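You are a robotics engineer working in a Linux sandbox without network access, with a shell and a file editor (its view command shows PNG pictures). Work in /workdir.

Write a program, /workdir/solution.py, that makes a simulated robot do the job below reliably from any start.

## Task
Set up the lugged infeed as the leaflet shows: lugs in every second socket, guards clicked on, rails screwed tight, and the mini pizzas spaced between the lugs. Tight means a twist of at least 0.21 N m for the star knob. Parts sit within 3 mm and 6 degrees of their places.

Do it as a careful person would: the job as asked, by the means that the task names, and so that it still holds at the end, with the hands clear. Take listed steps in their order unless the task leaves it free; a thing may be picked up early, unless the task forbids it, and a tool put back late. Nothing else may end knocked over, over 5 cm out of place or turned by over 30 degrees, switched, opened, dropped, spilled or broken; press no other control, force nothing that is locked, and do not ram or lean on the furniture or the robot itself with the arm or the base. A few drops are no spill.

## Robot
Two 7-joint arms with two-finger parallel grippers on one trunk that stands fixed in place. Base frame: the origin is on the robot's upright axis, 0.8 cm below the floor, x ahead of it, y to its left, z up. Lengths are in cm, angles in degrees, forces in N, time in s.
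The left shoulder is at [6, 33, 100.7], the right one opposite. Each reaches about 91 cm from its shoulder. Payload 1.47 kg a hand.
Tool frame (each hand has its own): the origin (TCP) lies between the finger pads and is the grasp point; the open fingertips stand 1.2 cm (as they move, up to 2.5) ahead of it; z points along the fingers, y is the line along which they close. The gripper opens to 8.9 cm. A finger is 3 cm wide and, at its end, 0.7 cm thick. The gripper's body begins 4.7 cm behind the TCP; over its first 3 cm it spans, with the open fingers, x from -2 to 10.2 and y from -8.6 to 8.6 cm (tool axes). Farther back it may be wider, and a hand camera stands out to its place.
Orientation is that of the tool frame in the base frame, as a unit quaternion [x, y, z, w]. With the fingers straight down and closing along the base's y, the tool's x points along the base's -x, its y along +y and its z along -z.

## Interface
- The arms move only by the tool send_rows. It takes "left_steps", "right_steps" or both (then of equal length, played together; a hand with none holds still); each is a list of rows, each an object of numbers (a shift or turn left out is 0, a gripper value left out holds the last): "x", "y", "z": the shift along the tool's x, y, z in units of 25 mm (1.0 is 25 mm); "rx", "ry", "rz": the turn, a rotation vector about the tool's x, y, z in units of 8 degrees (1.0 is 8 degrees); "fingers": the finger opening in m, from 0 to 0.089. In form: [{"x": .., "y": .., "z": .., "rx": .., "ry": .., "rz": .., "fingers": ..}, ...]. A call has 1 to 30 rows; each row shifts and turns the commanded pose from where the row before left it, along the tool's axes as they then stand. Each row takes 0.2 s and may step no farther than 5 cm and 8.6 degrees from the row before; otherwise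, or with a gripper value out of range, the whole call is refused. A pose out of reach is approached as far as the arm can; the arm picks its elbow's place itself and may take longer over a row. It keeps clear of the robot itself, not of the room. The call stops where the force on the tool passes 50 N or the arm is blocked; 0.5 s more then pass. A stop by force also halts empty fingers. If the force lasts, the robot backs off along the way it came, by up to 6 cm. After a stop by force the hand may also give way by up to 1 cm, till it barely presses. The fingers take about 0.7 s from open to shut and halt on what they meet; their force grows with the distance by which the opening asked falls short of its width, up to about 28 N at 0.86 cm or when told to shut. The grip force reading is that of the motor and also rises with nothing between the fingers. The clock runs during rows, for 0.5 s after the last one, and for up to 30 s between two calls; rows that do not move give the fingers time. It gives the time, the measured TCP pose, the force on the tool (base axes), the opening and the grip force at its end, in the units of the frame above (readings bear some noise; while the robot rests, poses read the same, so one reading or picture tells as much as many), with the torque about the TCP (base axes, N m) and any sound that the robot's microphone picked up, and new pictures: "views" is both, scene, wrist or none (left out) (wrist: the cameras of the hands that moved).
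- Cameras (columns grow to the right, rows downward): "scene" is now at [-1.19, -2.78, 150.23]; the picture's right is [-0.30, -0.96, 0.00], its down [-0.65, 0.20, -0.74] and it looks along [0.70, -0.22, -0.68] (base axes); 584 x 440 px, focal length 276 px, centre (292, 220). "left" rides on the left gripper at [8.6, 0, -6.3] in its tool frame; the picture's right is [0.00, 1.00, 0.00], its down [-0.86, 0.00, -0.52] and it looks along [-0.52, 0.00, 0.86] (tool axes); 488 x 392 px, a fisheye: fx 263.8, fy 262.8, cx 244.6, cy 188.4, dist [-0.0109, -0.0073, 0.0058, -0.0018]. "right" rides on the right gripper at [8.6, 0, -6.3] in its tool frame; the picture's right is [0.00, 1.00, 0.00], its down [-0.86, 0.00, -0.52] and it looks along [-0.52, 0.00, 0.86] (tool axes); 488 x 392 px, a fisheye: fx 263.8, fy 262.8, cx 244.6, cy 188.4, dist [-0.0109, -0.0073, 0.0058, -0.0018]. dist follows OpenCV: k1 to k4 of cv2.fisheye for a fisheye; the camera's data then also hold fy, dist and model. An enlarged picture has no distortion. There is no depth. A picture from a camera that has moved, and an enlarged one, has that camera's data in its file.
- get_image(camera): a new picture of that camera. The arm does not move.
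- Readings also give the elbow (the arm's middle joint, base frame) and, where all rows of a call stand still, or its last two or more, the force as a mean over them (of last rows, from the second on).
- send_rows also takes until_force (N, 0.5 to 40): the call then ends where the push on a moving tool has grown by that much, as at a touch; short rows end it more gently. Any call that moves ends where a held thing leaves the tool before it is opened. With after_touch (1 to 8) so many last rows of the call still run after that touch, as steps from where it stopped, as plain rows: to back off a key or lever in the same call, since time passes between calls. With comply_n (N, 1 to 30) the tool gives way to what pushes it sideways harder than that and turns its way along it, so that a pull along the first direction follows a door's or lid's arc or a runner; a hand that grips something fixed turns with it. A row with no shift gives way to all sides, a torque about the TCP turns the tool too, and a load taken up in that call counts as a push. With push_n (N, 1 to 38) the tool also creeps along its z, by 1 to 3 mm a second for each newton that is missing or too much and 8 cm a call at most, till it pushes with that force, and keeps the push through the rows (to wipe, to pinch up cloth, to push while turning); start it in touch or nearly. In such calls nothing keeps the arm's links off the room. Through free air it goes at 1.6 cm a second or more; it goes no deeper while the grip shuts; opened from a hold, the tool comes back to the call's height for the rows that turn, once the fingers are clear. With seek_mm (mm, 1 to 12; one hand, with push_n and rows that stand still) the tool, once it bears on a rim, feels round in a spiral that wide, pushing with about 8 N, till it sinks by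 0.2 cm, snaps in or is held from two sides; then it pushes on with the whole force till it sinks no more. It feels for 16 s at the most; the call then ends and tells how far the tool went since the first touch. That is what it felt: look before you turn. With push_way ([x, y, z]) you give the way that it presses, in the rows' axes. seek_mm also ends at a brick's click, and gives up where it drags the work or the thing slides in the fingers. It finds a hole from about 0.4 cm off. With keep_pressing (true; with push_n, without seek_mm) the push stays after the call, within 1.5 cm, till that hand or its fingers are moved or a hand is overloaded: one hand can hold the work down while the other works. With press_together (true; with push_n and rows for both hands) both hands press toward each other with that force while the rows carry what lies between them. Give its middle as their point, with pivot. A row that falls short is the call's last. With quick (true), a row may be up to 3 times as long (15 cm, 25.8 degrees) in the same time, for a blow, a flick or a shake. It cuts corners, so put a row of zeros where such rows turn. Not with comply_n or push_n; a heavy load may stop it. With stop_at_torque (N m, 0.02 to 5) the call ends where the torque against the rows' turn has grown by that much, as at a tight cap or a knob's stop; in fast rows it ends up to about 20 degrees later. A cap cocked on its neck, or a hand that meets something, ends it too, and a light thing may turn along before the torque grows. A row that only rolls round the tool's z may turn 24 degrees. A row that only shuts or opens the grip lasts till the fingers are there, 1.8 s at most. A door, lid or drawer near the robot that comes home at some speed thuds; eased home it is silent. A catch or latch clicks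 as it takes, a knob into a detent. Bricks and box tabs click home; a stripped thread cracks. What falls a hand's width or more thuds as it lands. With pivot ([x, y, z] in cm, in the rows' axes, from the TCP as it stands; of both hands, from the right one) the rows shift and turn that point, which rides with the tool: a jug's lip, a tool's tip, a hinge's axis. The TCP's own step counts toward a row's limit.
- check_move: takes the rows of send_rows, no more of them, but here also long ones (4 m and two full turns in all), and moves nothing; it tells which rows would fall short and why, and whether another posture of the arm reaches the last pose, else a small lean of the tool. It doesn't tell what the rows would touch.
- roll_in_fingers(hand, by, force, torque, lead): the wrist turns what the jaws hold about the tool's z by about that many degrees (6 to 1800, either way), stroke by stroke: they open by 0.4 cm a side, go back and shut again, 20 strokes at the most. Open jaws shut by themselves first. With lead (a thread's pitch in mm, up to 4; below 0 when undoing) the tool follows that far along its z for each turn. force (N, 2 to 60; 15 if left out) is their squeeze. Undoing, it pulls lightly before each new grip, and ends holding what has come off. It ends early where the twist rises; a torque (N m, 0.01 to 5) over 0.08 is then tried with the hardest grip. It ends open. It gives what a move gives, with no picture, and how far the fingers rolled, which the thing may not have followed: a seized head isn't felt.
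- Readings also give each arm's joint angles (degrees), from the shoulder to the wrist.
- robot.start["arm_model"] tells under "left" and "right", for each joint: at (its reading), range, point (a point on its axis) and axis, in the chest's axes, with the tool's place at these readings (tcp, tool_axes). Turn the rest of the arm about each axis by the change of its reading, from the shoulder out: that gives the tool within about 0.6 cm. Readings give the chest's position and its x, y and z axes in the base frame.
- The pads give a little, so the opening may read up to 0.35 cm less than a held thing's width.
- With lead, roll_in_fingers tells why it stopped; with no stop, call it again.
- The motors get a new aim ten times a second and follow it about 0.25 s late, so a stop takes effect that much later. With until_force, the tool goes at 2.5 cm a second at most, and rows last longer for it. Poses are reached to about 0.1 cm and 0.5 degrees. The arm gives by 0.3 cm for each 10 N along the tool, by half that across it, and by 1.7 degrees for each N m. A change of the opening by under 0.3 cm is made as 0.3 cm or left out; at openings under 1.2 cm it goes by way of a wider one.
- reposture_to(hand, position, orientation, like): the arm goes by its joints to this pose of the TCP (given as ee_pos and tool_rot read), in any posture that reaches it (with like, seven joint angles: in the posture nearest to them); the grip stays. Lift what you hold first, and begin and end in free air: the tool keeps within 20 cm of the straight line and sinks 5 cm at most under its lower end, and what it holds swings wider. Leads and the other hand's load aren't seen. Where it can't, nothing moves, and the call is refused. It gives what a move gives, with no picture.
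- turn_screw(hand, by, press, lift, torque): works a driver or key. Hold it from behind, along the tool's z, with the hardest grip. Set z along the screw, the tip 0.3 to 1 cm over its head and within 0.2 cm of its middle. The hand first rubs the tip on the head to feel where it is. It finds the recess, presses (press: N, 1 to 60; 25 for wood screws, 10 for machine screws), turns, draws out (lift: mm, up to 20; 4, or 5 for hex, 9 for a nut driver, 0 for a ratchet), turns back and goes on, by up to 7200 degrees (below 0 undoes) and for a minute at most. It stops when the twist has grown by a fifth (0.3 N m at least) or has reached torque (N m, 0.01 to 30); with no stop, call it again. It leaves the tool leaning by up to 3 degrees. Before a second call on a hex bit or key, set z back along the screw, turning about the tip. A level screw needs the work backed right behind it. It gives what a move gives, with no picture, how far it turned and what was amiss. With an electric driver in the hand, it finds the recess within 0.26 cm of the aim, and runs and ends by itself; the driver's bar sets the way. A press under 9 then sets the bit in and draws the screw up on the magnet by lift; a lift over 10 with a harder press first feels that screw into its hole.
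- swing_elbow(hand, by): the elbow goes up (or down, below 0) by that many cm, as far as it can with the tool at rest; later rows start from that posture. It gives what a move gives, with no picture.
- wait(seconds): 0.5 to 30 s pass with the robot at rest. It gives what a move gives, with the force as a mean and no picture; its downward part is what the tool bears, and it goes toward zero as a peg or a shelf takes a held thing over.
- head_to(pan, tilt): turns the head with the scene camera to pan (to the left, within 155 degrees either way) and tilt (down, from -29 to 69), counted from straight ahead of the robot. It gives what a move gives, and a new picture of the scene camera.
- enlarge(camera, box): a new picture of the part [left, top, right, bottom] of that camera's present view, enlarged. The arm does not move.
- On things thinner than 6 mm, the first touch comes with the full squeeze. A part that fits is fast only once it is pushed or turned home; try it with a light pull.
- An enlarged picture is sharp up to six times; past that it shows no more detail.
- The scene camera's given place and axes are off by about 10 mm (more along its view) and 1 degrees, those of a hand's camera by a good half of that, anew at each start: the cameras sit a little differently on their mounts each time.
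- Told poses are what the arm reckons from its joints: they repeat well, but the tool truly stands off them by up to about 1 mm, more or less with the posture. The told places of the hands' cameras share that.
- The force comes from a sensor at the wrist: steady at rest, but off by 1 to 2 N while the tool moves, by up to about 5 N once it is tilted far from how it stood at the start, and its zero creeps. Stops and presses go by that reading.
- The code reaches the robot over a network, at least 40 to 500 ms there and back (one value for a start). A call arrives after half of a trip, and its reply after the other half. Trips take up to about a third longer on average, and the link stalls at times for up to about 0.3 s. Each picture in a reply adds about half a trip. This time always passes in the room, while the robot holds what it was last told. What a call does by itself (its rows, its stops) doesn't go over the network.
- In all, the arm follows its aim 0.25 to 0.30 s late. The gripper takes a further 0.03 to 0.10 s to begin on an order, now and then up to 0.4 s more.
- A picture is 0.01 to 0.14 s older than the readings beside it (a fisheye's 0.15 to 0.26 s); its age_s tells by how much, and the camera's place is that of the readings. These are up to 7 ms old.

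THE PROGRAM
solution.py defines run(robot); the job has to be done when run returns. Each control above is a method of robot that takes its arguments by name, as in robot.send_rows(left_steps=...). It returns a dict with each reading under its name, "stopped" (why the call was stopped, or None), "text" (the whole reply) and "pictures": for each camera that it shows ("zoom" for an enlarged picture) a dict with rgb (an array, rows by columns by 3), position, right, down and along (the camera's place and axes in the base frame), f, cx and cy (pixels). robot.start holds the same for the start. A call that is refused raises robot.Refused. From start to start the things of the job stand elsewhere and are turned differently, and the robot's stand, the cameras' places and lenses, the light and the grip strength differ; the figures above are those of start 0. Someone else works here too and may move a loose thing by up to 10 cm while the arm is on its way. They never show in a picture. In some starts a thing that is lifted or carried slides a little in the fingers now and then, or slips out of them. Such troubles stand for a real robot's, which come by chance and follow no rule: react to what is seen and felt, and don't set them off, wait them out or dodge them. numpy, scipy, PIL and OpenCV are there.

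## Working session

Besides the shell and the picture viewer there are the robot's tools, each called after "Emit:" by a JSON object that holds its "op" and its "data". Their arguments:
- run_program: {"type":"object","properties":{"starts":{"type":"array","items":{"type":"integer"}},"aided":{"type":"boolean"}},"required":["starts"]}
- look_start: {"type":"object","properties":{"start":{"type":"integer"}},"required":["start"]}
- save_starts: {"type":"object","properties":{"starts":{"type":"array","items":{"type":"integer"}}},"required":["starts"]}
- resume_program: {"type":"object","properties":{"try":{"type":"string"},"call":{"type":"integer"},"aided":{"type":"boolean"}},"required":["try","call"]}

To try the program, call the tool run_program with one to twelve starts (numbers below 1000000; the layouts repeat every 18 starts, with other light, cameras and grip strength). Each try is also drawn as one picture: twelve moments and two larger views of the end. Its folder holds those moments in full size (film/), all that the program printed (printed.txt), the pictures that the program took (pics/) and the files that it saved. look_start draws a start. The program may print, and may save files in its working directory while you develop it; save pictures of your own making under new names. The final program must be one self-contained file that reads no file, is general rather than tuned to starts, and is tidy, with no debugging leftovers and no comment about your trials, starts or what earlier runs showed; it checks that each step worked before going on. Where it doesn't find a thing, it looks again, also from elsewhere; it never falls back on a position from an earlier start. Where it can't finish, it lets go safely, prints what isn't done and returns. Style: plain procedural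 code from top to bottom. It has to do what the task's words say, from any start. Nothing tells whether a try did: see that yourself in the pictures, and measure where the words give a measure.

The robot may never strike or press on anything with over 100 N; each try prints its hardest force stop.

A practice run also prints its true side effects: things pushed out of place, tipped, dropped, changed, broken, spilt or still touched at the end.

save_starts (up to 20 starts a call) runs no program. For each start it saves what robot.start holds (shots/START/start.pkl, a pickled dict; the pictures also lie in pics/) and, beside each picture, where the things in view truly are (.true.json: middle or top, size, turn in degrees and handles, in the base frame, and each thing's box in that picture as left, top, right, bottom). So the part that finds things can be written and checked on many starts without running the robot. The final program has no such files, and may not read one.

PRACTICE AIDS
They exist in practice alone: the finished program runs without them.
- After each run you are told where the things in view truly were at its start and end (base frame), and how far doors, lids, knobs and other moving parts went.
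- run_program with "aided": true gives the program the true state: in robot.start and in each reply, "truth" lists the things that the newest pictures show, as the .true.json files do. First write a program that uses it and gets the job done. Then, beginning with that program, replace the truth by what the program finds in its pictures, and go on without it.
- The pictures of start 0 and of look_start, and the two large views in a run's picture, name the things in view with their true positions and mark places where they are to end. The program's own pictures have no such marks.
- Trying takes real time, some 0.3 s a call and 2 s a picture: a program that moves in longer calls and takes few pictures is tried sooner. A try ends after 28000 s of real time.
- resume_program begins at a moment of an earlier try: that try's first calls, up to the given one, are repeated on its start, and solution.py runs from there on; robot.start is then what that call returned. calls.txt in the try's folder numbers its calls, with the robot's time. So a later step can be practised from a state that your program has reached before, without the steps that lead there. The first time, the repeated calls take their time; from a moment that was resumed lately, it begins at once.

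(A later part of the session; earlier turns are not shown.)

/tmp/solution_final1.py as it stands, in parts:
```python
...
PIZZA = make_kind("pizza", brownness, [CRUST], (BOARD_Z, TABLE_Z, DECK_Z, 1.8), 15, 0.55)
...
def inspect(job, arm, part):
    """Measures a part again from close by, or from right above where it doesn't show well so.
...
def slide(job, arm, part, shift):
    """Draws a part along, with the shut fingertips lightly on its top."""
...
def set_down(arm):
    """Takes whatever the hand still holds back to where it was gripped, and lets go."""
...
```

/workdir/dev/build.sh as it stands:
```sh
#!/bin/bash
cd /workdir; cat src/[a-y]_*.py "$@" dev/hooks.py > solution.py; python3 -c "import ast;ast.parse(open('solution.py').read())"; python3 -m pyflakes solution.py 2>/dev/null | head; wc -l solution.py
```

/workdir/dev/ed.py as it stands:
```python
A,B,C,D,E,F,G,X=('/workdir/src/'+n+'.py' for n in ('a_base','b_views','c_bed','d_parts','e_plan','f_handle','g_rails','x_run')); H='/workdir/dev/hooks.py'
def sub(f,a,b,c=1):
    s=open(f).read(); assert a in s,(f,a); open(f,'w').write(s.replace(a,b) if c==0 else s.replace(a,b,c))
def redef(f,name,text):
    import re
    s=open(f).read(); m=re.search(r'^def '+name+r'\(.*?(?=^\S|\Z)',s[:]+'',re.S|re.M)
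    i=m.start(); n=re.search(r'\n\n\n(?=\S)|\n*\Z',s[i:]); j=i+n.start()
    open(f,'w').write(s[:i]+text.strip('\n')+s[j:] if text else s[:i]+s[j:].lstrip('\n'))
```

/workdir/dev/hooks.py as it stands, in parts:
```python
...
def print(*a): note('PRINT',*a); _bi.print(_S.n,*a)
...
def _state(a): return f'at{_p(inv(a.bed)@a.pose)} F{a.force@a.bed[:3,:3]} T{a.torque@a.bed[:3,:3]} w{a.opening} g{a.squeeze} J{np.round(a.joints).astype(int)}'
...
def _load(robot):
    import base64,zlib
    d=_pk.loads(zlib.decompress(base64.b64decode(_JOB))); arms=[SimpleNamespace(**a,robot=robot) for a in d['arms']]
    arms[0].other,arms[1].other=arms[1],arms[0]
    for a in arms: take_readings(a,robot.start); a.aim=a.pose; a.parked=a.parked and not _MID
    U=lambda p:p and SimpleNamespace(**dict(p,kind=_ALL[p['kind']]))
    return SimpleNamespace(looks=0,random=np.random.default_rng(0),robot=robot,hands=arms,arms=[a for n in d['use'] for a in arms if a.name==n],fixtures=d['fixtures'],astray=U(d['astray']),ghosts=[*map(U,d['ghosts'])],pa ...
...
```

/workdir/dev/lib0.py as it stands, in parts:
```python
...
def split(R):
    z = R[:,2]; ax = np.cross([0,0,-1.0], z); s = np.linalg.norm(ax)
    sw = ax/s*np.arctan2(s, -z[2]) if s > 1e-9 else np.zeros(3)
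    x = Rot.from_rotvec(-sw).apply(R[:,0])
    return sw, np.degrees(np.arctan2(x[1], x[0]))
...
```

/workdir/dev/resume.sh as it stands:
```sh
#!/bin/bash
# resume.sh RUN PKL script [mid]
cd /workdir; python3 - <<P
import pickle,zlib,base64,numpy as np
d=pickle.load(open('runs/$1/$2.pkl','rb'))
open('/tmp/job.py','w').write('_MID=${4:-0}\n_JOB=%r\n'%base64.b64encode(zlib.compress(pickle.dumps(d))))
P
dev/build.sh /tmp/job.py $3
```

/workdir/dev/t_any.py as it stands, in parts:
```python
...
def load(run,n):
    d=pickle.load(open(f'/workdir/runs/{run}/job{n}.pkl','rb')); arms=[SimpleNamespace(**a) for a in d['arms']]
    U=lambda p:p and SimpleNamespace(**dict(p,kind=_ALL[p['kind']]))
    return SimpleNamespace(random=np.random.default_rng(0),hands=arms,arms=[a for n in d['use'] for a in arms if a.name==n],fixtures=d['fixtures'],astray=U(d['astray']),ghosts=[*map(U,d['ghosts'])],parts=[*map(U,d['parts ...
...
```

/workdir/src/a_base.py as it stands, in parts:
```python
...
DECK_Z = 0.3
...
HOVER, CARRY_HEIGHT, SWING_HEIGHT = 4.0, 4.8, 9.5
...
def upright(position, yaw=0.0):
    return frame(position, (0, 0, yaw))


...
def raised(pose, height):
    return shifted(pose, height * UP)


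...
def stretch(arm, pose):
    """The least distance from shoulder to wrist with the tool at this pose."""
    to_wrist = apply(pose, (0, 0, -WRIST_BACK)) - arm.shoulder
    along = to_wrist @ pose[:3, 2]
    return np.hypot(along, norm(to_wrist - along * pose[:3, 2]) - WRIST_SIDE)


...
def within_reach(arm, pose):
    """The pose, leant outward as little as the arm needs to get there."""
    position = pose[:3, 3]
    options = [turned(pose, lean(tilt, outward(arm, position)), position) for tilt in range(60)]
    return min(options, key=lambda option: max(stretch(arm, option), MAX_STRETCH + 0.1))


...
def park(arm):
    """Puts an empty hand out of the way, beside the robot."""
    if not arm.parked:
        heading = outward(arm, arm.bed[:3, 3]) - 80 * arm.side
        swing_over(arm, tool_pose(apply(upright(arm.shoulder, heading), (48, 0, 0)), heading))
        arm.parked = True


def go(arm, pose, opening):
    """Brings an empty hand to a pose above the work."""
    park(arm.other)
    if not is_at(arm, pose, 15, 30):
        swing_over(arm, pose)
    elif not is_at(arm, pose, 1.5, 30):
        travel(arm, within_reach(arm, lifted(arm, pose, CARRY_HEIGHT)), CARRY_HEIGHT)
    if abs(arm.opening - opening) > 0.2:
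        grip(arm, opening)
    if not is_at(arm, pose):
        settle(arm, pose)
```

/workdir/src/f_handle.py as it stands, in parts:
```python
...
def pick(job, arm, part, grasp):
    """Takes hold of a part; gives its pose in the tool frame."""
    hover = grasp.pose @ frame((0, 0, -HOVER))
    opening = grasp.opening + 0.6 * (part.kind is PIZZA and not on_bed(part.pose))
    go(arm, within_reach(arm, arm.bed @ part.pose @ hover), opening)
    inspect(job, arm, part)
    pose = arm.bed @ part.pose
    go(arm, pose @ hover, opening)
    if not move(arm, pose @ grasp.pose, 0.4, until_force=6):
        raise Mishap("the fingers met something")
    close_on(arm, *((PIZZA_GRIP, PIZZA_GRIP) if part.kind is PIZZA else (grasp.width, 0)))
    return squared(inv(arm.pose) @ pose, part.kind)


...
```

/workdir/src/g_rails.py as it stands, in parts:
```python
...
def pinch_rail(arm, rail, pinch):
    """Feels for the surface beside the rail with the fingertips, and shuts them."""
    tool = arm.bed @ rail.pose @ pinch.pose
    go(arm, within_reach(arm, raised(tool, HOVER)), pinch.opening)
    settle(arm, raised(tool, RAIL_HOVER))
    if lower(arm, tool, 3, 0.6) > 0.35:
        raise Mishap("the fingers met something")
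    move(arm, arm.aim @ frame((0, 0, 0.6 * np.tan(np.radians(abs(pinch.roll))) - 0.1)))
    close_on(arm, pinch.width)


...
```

Emit:
{"op": "run_program", "data": {"starts": [301,309]}}

```text
start 301: the program ran to its end; ended at 2550 s after 1534 calls; force stops 0; side effects: none; picture: runs/046_start301/film.png
truly, at the start (base frame, cm): pusher lug middle [66.1, 36.9, 77.6], turned -95.0 degrees; pusher lug middle [65.7, 31.9, 77.6], turned -95.0 degrees; pusher lug middle [70.6, 36.5, 77.6], turned -95.0 degrees; pusher lug middle [70.2, 31.6, 77.6], turned -95.0 degrees; pusher lug middle [75.1, 36.2, 77.6], turned -95.0 degrees; pusher lug middle [74.7, 31.2, 77.6], turned -95.0 degrees; guide rail middle [89.1, 19.7, 75.4], turned 89.0 degrees; guide rail middle [85.8, -34.7, 75.4], turned -91.0 degrees; pepperoni mini pizza middle [55.5, -49.1, 76.3], turned -84.0 degrees; spinach mini pizza middle [72.3, -55.3, 76.3], turned -34.0 degrees; pepperoni mini pizza middle [56.4, -57.0, 76.3], turned 16.0 degrees; spinach mini pizza middle [63.5, -48.2, 76.3], turned 66.0 degrees; pepperoni mini pizza middle [71.4, -47.3, 76.3], turned 116.0 degrees; sprocket guard middle [61.1, 9.1, 75.7], turned -100.0 degrees; sprocket guard middle [56.2, -19.1, 75.7], turned 86.0 degrees; star knob middle [58.8, 24.7, 76.0], turned -161.0 degrees
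truly, at the end (base frame, cm): pusher lug middle [73.3, 19.3, 80.3], turned -94.0 degrees; pusher lug middle [70.9, -10.6, 80.3], turned -95.0 degrees; pusher lug middle [72.4, 9.3, 80.3], turned -95.0 degrees; pusher lug middle [70.0, -20.6, 80.3], turned -95.0 degrees; pusher lug middle [71.7, -0.7, 80.3], turned -94.0 degrees; pusher lug middle [69.2, -30.5, 80.3], turned -95.0 degrees; guide rail middle [65.6, -5.2, 80.4], turned -94.0 degrees; guide rail middle [76.8, -6.0, 80.4], turned 85.0 degrees; pepperoni mini pizza middle [71.3, -5.6, 80.5], turned -69.0 degrees; spinach mini pizza middle [70.5, -15.7, 80.5], turned -18.0 degrees; pepperoni mini pizza middle [69.7, -25.6, 80.5], turned 30.0 degrees; spinach mini pizza middle [72.1, 4.4, 80.5], turned 81.0 degrees; pepperoni mini pizza middle [73.0, 14.3, 80.5], turned -170.0 degrees; sprocket guard middle [73.6, 23.2, 80.7], turned 85.0 degrees; sprocket guard middle [68.9, -34.5, 80.7], turned 85.0 degrees; star knob middle [78.9, 8.8, 81.5], turned -174.0 degrees
1530 The infeed is set up.

start 309: the program ran to its end; ended at 2911 s after 2248 calls; force stops 0; side effects: none; picture: runs/046_start309/film.png
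truly, at the start (base frame, cm): pusher lug middle [63.4, 30.7, 77.3], turned -96.0 degrees; pusher lug middle [62.8, 25.7, 77.3], turned -96.0 degrees; pusher lug middle [67.9, 30.2, 77.3], turned -96.0 degrees; pusher lug middle [67.3, 25.2, 77.3], turned -96.0 degrees; pusher lug middle [72.3, 29.7, 77.3], turned -96.0 degrees; pusher lug middle [71.8, 24.7, 77.3], turned -96.0 degrees; guide rail middle [86.8, 9.8, 75.1], turned -91.0 degrees; guide rail middle [79.7, -41.2, 75.1], turned -103.0 degrees; pepperoni mini pizza middle [50.5, -50.2, 76.0], turned -35.0 degrees; spinach mini pizza middle [66.4, -61.6, 76.0], turned -46.0 degrees; pepperoni mini pizza middle [50.5, -60.0, 76.0], turned 4.0 degrees; spinach mini pizza middle [59.2, -52.8, 76.0], turned 54.0 degrees; pepperoni mini pizza middle [67.2, -53.6, 76.0], turned 104.0 degrees; sprocket guard middle [54.3, 8.6, 75.4], turned -117.0 degrees; sprocket guard middle [52.1, -23.0, 75.4], turned -16.0 degrees; star knob middle [56.9, 20.2, 75.7], turned 141.0 degrees
truly, at the end (base frame, cm): pusher lug middle [69.9, 12.9, 80.0], turned -96.0 degrees; pusher lug middle [66.5, -17.0, 80.0], turned -96.0 degrees; pusher lug middle [68.8, 2.9, 80.0], turned -96.0 degrees; pusher lug middle [65.4, -26.9, 80.0], turned -97.0 degrees; pusher lug middle [67.7, -7.0, 80.0], turned -96.0 degrees; pusher lug middle [64.3, -36.9, 80.0], turned -96.0 degrees; guide rail middle [61.5, -11.4, 80.1], turned -97.0 degrees; guide rail middle [72.7, -12.6, 80.1], turned 83.0 degrees; pepperoni mini pizza middle [69.4, 7.8, 80.2], turned -18.0 degrees; spinach mini pizza middle [66.0, -21.9, 80.2], turned -31.0 degrees; pepperoni mini pizza middle [64.9, -31.9, 80.2], turned 34.0 degrees; spinach mini pizza middle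 [68.2, -2.0, 80.2], turned 70.0 degrees; pepperoni mini pizza middle [67.1, -12.0, 80.2], turned 119.0 degrees; sprocket guard middle [70.3, 16.7, 80.4], turned 84.0 degrees; sprocket guard middle [63.8, -40.7, 80.4], turned -96.0 degrees; star knob middle [62.3, 3.6, 81.2], turned 175.0 degrees
704 Trying again, since the knob is not where it was.
2244 The infeed is set up.
```

```bash
cd /workdir && python3 dev/summ.py 046_start301 046_start309 | cut -c1-260 | grep -vE "fit . (lug|guard)" ; python3 dev/t_tq.py '046_*'; python3 - <<'E'
L=[l.split() for l in open('/workdir/runs/045_start301/calls.txt')]
s=''.join({'send_rows':'.','enlarge':'e','get_image':'G','reposture_to':'R','wait':'w','head_to':'h'}.get(l[3] if len(l)>3 else '','?') for l in L)
for i in range(0,len(s),200): print(i,s[i:i+200])
E
```

```text
== 046_start301
right  0.01[9, 2, 3, 3, 3, 3, 2, 3] [0.75 0.41 1.23] [-0.61 -0.09 -0.07] (71.26,-5.67,79.36 y-94.6 t0.0) -94.58
left  0.02[8, 2, 3, 3, 3, 3, 3, 3] [-0.18 -0.26 -0.12] [-0.22 -0.13 -0.32] (71.24,-5.70,79.46 y-94.7 t0.0) -94.67
 -0.04 0.00 L L L L L L L
351 fit_rail . rail 25,17: -0.10 [d] -0.15 [c] -0.01 -0.11 [s] 1.22 0.04
429 fit_rail . rail -25,17: -0.11 [d] -0.14 [c] -0.12 -0.11 [s] 0.89 1.56 0.31
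511 fit_rail . rail 0,4:
514 fit . knob 15,7: [r8] 0.10+++++++++++++++++++++++++++++++++++ T-0.17++.02+.10+.10+.19+.11+.35+.29+.34+.26+.23
717 fit . knob 15,-7: [r0] 0.09+++++++++++++++++ T-0.12+.05++.10+.11+.23+.22+.28+.33+.34+.33+.21+.15+.29
875 fit . knob -15,7: [l22] 0.19++++++++++++++++++++++++++++++++++++++++++++++++++++++++++++++++++++++++ T0.14+-.06+.18+.20+.06+.41
1163 fit . knob -15,-7: [r22] 0.10+++++++++++++++++++++++++++++++++++ T0.01++-.02+.13+.16+.22+.19+.12+.30+.36+.16+.14
1374 fit . pizza -20,0: [r0] -0.03 [l0] <1402 the held thing left the tool; the commanded p> -0.04
1416 fit . pizza -10,0: [r16] -0.01
1440 fit . pizza 0,0: [r0] <1447 the held thing left the tool; the commanded p> -0.02
1463 fit . pizza 10,0: [r0] -0.04
1485 fit . pizza 20,0: [r0] -0.04 <1530 PRINT The infeed is set up.>
1534   2550  END cpu 33
== 046_start309
right  0.01[11, 3, 3, 3, 2, 3, 3, 3] [ 0.82 -0.23 -0.28] [ 0.06 -0.25 -0.63] (67.10,-12.04,79.10 y-96.4 t0.0) -96.44
left  0.02[11, 2, 3, 3, 3, 3, 3, 3] [-0.44  0.02 -0.44] [0.25 0.63 0.01] (67.10,-11.95,79.03 y-96.4 t0.0) -96.39
 0.25 0.04 L L L L L L L
317 fit_rail . rail 25,17: -0.11 [c] -0.01 -0.10 [s] 0.01
370 fit_rail . rail -25,17: -0.08 [d] -0.16 [c] 0.06 -0.10 [s] 0.01
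443 fit_rail . rail 0,4:
446 fit . knob 15,7: [r0] 0.08+++++++++++++++++ T-0.03+.10++.09+.16+.20+.28+.37
562 fit . knob 15,-7: [r0] 0.07+++++++++++++++++ T-0.18+.03++.10+.17+.23+.30+.30+.25+.38
693 fit . knob -15,7: [l30] <704 the knob is not where it was.> L E0.94 [l30] 0.03+ T0.18++.04+.04+.02+.06+.04+.04+.05+.06+.05+.05+.07+.06+.05+.08+.06++ T0.11+.13+.14+.13++.05+.08+.08+.04+.05+.06+.05+.04+.03+.06+.04+.05 T0.14++.02+.03+.06+.04+.05+.05+.05+.02+.
1978 fit . knob -15,-7: [l0] 0.04+++++++++++++++++++ T-0.2+.12+.27+.25+.27+.28+.35+.35+.23
2110 fit . pizza -20,0: [r16] <2119 the held thing left the tool; the commanded p> -0.00
2136 fit . pizza -10,0: [r0] -0.04
2157 fit . pizza 0,0: [r0] -0.01
2177 fit . pizza 10,0: [r0] 0.03
2199 fit . pizza 20,0: [r0] 0.02 <2244 PRINT The infeed is set up.>
2248   2911  END cpu 50
046_start301  532 lean 8 st 120 start 0.01±0.00 end 0.01±0.01 raw 0.35 corr 0.34 spread 0.16 at 39
046_start301  734 lean 0 st 240 start -0.01±0.00 end 0.01±0.02 raw 0.34 corr 0.34 spread 0.16 at 42
046_start301  896 lean 22 st 60 start -0.03±0.01 end -0.08±0.02 raw 0.41 corr 0.46 spread -0.01 at 20
046_start301 1183 lean 22 st 120 start 0.03±0.01 end 0.03±0.02 raw 0.36 corr 0.33 spread 0.16 at 39
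046_start309  463 lean 0 st 240 start 0.01±0.01 end 0.04±0.01 raw 0.37 corr 0.36 spread 0.04 at 19
046_start309  579 lean 0 st 240 start 0.01±0.00 end 0.03±0.02 raw 0.38 corr 0.37 spread 0.09 at 26
046_start309  740 lean 30 st 120 start 0.05±0.04 end 0.16±0.02 raw 0.39 corr 0.32 spread 0.16 at 39
046_start309 1995 lean 0 st 240 start 0.02±0.01 end 0.05±0.04 raw 0.35 corr 0.33 spread 0.16 at 38
0 .R.Rh.RG.R.e.R...e.R.e.R.e.R.e.R.e.R.e.R.....R.R..G.R.e.R.e.R.e.R.e.R.e.R.e.R.e.R.....R.R.G.RG.RG.RG.R.R.G.RG..G....e..............e.R.R...e...............e.R.R.e.............e.R.R..e...........e.R.R.
200 e............e.R.e.............e.R.e.............e.R.e...........e.R.R...e.....................e.R.R...e...........e.R..e.......................e.R.R...G..G.R............R..G.R....................R.G.
400 R..............R.G.R.R..G..G.R..........R..G.R....................R.G.R....................R.RG..G.R..e.................................................................................................
600 ......................wwwwww......wwwwww.wwwwww.wwwwww.wwwwww.wwwwww..e.R.e...............................................................wwwwww......wwwwww.wwwwww.wwwwww.wwwwww.wwwwww.wwwwww.wwwwww..
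800 e.R.R..e................................................................................................................................................................................................
1000 ..................................................wwwwww.wwwwww.wwwwww.wwwwww.wwwwww..e.R.R.e...........................................................................................................
1200 .........................wwwwww.wwwwww.wwwwww.wwwwww.wwwwww.wwwwww.wwwwww.wwwwww.wwwwww..e.R..e.............e.R.R..e..............e.R.R..e..............e.R.R........R..G..e..e..e..........R..G..e..e..
1400 e..........R..G..e..e..e..........R..G..e..e..e..........R..G..e..e..e..........R..G..e..e..e..........R..G..e..e..e..........R..G..e..e..e..........R..G..e..e..e..........R..G..e..e..e............G..
1600 e..e..e..........R..G..e..e..e..............G..e..e..e..........R..G..e..e..e..........R..G..e..e..e............R..e.R.R..e...............e.R..e..w.............e.R...e..............e.R.R.e...e.R.R..e.
1800 ..e...e...R
```

```bash
cd /workdir && sed -n 1348,1392p runs/045_start301/calls.txt | tr '\n' ';' | sed 's/ s send_rows//g'; ls runs/045_start301/pics | wc -l; ls runs/045_start301/pics | tail -5; ls runs/045_start301/film
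```

```text
1348 2293.0;1349 2294.5;1350 2296.0;1351 2296.9;1352 2298.3;1353 2298.5 s enlarge;1354 2302.0;1355 2304.9 s reposture_to;1356 2306.7;1357 2309.2 s reposture_to;1358 2310.8;1359 2312.1;1360 2313.1;1361 2314.1;1362 2315.3;1363 2316.5;1364 2318.6;1365 2319.6;1366 2320.6 s reposture_to;1367 2321.5;1368 2323.1;1369 2323.3 s get_image;1370 2326.1;1371 2327.0;1372 2327.2 s enlarge;1373 2329.1;1374 2330.0;1375 2330.3 s enlarge;1376 2332.1;1377 2333.1;1378 2333.3 s enlarge;1379 2338.7;1380 2339.7;1381 2341.2;1382 2342.2;1383 2343.6;1384 2344.5;1385 2345.7;1386 2346.8;1387 2349.0;1388 2349.9;1389 2350.9 s reposture_to;1390 2351.9;1391 2353.4;1392 2353.6 s get_image;292
735_zoom.png
864_zoom.json
864_zoom.png
871_zoom.json
871_zoom.png
00_0s.png
01_70s.png
02_148s.png
03_306s.png
04_584s.png
05_806s.png
06_993s.png
07_1356s.png
08_1853s.png
09_2281s.png
10_2662s.png
11_2963s.png
```

```bash
cd /workdir && cat > /tmp/r3.py <<'E'
def run(robot):
    job=_load(robot)
    for a in job.hands: print(a.name,_state(a),stretch(a,a.pose))
    print(robot.start['text'][:600])
E
dev/resume.sh 046_start301 job1440 /tmp/r3.py 1; python3 - <<'E'
import cv2,numpy as np,json,pickle
from numpy.linalg import inv
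b=pickle.load(open('/workdir/runs/046_start301/job1440.pkl','rb'))['arms'][0]['bed']
import glob
for f in sorted(glob.glob('/workdir/runs/045_start301/pics/1[3-7]??_*.json')):
    n=int(f.split('/')[-1][:4])
    if n<1380 or 1690<n<1745: print(n,(inv(b)@np.r_[json.load(open(f))['position'],1])[:3].round(1),end='; ')
E
```

```text
2211 solution.py
1362 [-18.   -4.1  17.6]; 1367 [43.5 11.9  8.7]; 1697 [-9.9  0.1 24.9]; 1700 [-10.    0.2  17. ]; 1703 [-15.9  -3.8  16.9]; 1706 [-4.  -3.8 17. ]; 1721 [-9.8  0.3 24.9]; 1724 [-9.9  0.2 16.9]; 1727 [-16.   -3.8  16.9]; 1730 [-4.  -3.8 16.9]; 1744 [-9.9  0.2 25. ]; 
```

Emit:
{"op": "resume_program", "data": {"try": "045_start301", "call": 1362}}

```text
start 301: the program ran to its end; ended at 2315 s after 0 calls; force stops 0; side effects: none; picture: runs/047_start301/film.png
truly, at the start (base frame, cm): pusher lug middle [66.1, 36.9, 77.6], turned -95.0 degrees; pusher lug middle [65.7, 31.9, 77.6], turned -95.0 degrees; pusher lug middle [70.6, 36.5, 77.6], turned -95.0 degrees; pusher lug middle [70.2, 31.6, 77.6], turned -95.0 degrees; pusher lug middle [75.1, 36.2, 77.6], turned -95.0 degrees; pusher lug middle [74.7, 31.2, 77.6], turned -95.0 degrees; guide rail middle [89.1, 19.7, 75.4], turned 89.0 degrees; guide rail middle [85.8, -34.7, 75.4], turned -91.0 degrees; pepperoni mini pizza middle [55.5, -49.1, 76.3], turned -84.0 degrees; spinach mini pizza middle [72.3, -55.3, 76.3], turned -34.0 degrees; pepperoni mini pizza middle [56.4, -57.0, 76.3], turned 16.0 degrees; spinach mini pizza middle [63.5, -48.2, 76.3], turned 66.0 degrees; pepperoni mini pizza middle [71.4, -47.3, 76.3], turned 116.0 degrees; sprocket guard middle [61.1, 9.1, 75.7], turned -100.0 degrees; sprocket guard middle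 [56.2, -19.1, 75.7], turned 86.0 degrees; star knob middle [58.8, 24.7, 76.0], turned -161.0 degrees
truly, at the end (base frame, cm): pusher lug middle [73.3, 19.3, 80.3], turned -94.0 degrees; pusher lug middle [70.9, -10.6, 80.3], turned -95.0 degrees; pusher lug middle [72.4, 9.3, 80.3], turned -94.0 degrees; pusher lug middle [70.1, -20.6, 80.3], turned -95.0 degrees; pusher lug middle [71.7, -0.7, 80.3], turned -95.0 degrees; pusher lug middle [69.2, -30.6, 80.3], turned -94.0 degrees; guide rail middle [65.7, -5.3, 80.4], turned -95.0 degrees; guide rail middle [76.8, -6.1, 80.4], turned 85.0 degrees; pepperoni mini pizza middle [55.5, -49.1, 76.3], turned -84.0 degrees; spinach mini pizza middle [72.3, -55.3, 76.3], turned -34.0 degrees; pepperoni mini pizza middle [56.4, -57.0, 76.3], turned 16.0 degrees; spinach mini pizza middle [72.2, 4.2, 80.5], turned 81.0 degrees; pepperoni mini pizza middle [73.0, 14.3, 80.5], turned -170.0 degrees; sprocket guard middle [73.6, 23.2, 80.7], turned 85.0 degrees; sprocket guard middle [68.9, -34.5, 80.7], turned 85.0 degrees; star knob middle [78.9, 8.8, 81.5], turned 179.0 degrees
0 left at(-9.50,1.26,9.34 y71.1 t175.2) F[-0.23  0.38  0.  ] T[-0.07 -0.02 -0.03] w2.28 g0.0 J[23 71  0 20  0 84  0] 64.86436385848283
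0 right at(70.61,-33.75,21.36 y37.4 t179.6) F[-0.72  0.24 -1.3 ] T[-0.02 -0.09  0.  ] w8.88 g0.1 J[-49   1  -8 109   0  70   0] 47.51039905963293
0 time: 2315.3
left_ee_pos: [73.27, 3.67, 88.8]
left_tool_rot: [0.978, -0.204, 0.041, 0.01]
left_wrist_force: [0.4, 0.2, 0.0]
left_mean force: [0.35, 0.15, 0.05]
left_torque: [-0.01, 0.07, -0.03]
left_opening: 2.28
left_grip_force: 0.0
left_joint angles: [23.4, 70.7, 0.4, 20.0, -0.2, 84.4, 0.0]
left_elbow: [32.92, 21.28, 105.38]
right_ee_pos: [31.98, -73.35, 100.72]
right_tool_rot: [0.878, -0.479, -0.003, -0.001]
right_wrist_force: [0.3, 0.7, -1.3]
right_mean force: [0.31, 0.74, -1.17]
right_torque: [-0.09, 0.03, 0.0]
right_opening: 8.88
right_grip_force: 0.1
right_joint angles: [-48.9, 0.9, -8.
```

```bash
cd /workdir && cat > /tmp/e.py <<'E'
exec(open('/workdir/dev/ed.py').read())
sub(A,'''    """Brings an empty hand to a pose above the work."""
    park(arm.other)
''','''    """Brings an empty hand to a pose above the work, leant outward if it is out of reach."""
    pose = within_reach(arm, pose)
    park(arm.other)
''')
sub(F,'go(arm, within_reach(arm, arm.bed @ part.pose @ hover), opening)','go(arm, arm.bed @ part.pose @ hover, opening)')
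sub(G,'go(arm, within_reach(arm, raised(tool, HOVER)), pinch.opening)','go(arm, raised(tool, HOVER), pinch.opening)')
E
python3 /tmp/e.py; grep -n " go(" src/*.py; cat > /tmp/r3.py <<'E'
def run(robot):
    job=_load(robot)
    p=[q for q in job.parts if q.kind is PIZZA and abs(q.pose[0,3]+10)<1][0]
    p.fitted=False; p.pose=upright((-9.88,.19,DECK_Z))
    arm=job.hands[0]
    inspect(job,arm,p)
    slide(job,arm,p,(upright((-10,0,DECK_Z))-p.pose)[:3,3])
    inspect(job,arm,p)
    for arm in job.hands:
        if not arm.parked: set_down(arm); park(arm)
E
dev/resume.sh 046_start301 job1440 /tmp/r3.py 1
```

```text
src/a_base.py:330:def go(arm, pose, opening):
src/c_bed.py:116:    go(arm, raised(tool, HOVER), 2)
src/c_bed.py:126:        go(arm, viewpoint(arm, (x, 0, 0), height, tilt=28), FULL_OPENING)
src/c_bed.py:141:        go(arm, viewpoint(arm, (x, 0, 0), 16, turn, tilt, back), FULL_OPENING)
src/d_parts.py:263:        go(arm, next(pose for pose in poses if tilt_of(pose) > 130), FULL_OPENING)
src/f_handle.py:59:    go(arm, arm.bed @ part.pose @ hover, opening)
src/f_handle.py:62:    go(arm, pose @ hover, opening)
src/f_handle.py:277:    go(arm, raised(start, HOVER), 0)
src/g_rails.py:218:    go(arm, raised(tool, HOVER), pinch.opening)
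2218 solution.py
```

Emit:
{"op": "resume_program", "data": {"try": "045_start301", "call": 1353}}

```text
start 301: the program ran to its end; ended at 2340 s after 21 calls; force stops 0; side effects: none; picture: runs/048_start301/film.png
truly, at the start (base frame, cm): pusher lug middle [66.1, 36.9, 77.6], turned -95.0 degrees; pusher lug middle [65.7, 31.9, 77.6], turned -95.0 degrees; pusher lug middle [70.6, 36.5, 77.6], turned -95.0 degrees; pusher lug middle [70.2, 31.6, 77.6], turned -95.0 degrees; pusher lug middle [75.1, 36.2, 77.6], turned -95.0 degrees; pusher lug middle [74.7, 31.2, 77.6], turned -95.0 degrees; guide rail middle [89.1, 19.7, 75.4], turned 89.0 degrees; guide rail middle [85.8, -34.7, 75.4], turned -91.0 degrees; pepperoni mini pizza middle [55.5, -49.1, 76.3], turned -84.0 degrees; spinach mini pizza middle [72.3, -55.3, 76.3], turned -34.0 degrees; pepperoni mini pizza middle [56.4, -57.0, 76.3], turned 16.0 degrees; spinach mini pizza middle [63.5, -48.2, 76.3], turned 66.0 degrees; pepperoni mini pizza middle [71.4, -47.3, 76.3], turned 116.0 degrees; sprocket guard middle [61.1, 9.1, 75.7], turned -100.0 degrees; sprocket guard middle [56.2, -19.1, 75.7], turned 86.0 degrees; star knob middle [58.8, 24.7, 76.0], turned -161.0 degrees
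truly, at the end (base frame, cm): pusher lug middle [73.3, 19.3, 80.3], turned -94.0 degrees; pusher lug middle [70.9, -10.6, 80.3], turned -95.0 degrees; pusher lug middle [72.4, 9.3, 80.3], turned -94.0 degrees; pusher lug middle [70.1, -20.6, 80.3], turned -95.0 degrees; pusher lug middle [71.7, -0.7, 80.3], turned -95.0 degrees; pusher lug middle [69.2, -30.6, 80.3], turned -94.0 degrees; guide rail middle [65.7, -5.3, 80.4], turned -95.0 degrees; guide rail middle [76.8, -6.1, 80.4], turned 85.0 degrees; pepperoni mini pizza middle [55.5, -49.1, 76.3], turned -84.0 degrees; spinach mini pizza middle [72.3, -55.3, 76.3], turned -34.0 degrees; pepperoni mini pizza middle [56.4, -57.0, 76.3], turned 16.0 degrees; spinach mini pizza middle [72.2, 4.3, 80.5], turned 81.0 degrees; pepperoni mini pizza middle [73.0, 14.3, 80.5], turned -170.0 degrees; sprocket guard middle [73.6, 23.2, 80.7], turned 85.0 degrees; sprocket guard middle [68.9, -34.5, 80.7], turned 85.0 degrees; star knob middle [78.9, 8.8, 81.5], turned 179.0 degrees
```

```bash
cd /workdir && dev/L 048_start301 0 30; cat src/[a-y]_*.py > solution.py; wc -l solution.py; diff /tmp/solution_final1.py solution.py; python -c "import solution"
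```

```text
 6 2310 camera_error . . (71.24,-5.70,79.46 y-94.7 t0.0) (-9.88,0.19,0.30 y0.0 t0.0) -> [ 0.01 -0.01 0. ] 
 6 2310 inspect . left pizza(-9.88,0.19,0.30 y0.0 t0.0) -> None 
 6 2310 q 0.97
 6 2310 now pizza(-9.87,0.13,0.30 y-0.0 t0.0)
 6 2310 > slide . left pizza(-9.87,0.13,0.30 y-0.0 t0.0) [-0.13 -0.13 0. ] 
 17 2333 camera_error . . (71.24,-5.70,79.46 y-94.7 t0.0) (-10.00,0.00,0.30 y-0.0 t0.0) -> [-0.02 -0.02 0. ] 
 17 2333 inspect . left pizza(-10.00,0.00,0.30 y-0.0 t0.0) -> None 
 17 2333 q 0.96
 17 2333 now pizza(-9.93,0.10,0.30 y0.0 t0.0)
 19 2336 let_go left 10.08 -> None at(-10.11,-6.76,11.26 y89.8 t154.9) F[0.16 0.51 0.4 ] T[-0.1 0.03 -0.03] w8.88 g0.1 J[ 37 25 -11 103 -10 30 31]
 21 2340 END cpu 2
2080 solution.py
331c331,332
<     """Brings an empty hand to a pose above the work."""
---
>     """Brings an empty hand to a pose above the work, leant outward if it is out of reach."""
>     pose = within_reach(arm, pose)
1389c1390
<     go(arm, within_reach(arm, arm.bed @ part.pose @ hover), opening)
---
>     go(arm, arm.bed @ part.pose @ hover, opening)
1916c1917
<     go(arm, within_reach(arm, raised(tool, HOVER)), pinch.opening)
---
>     go(arm, raised(tool, HOVER), pinch.opening)
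```

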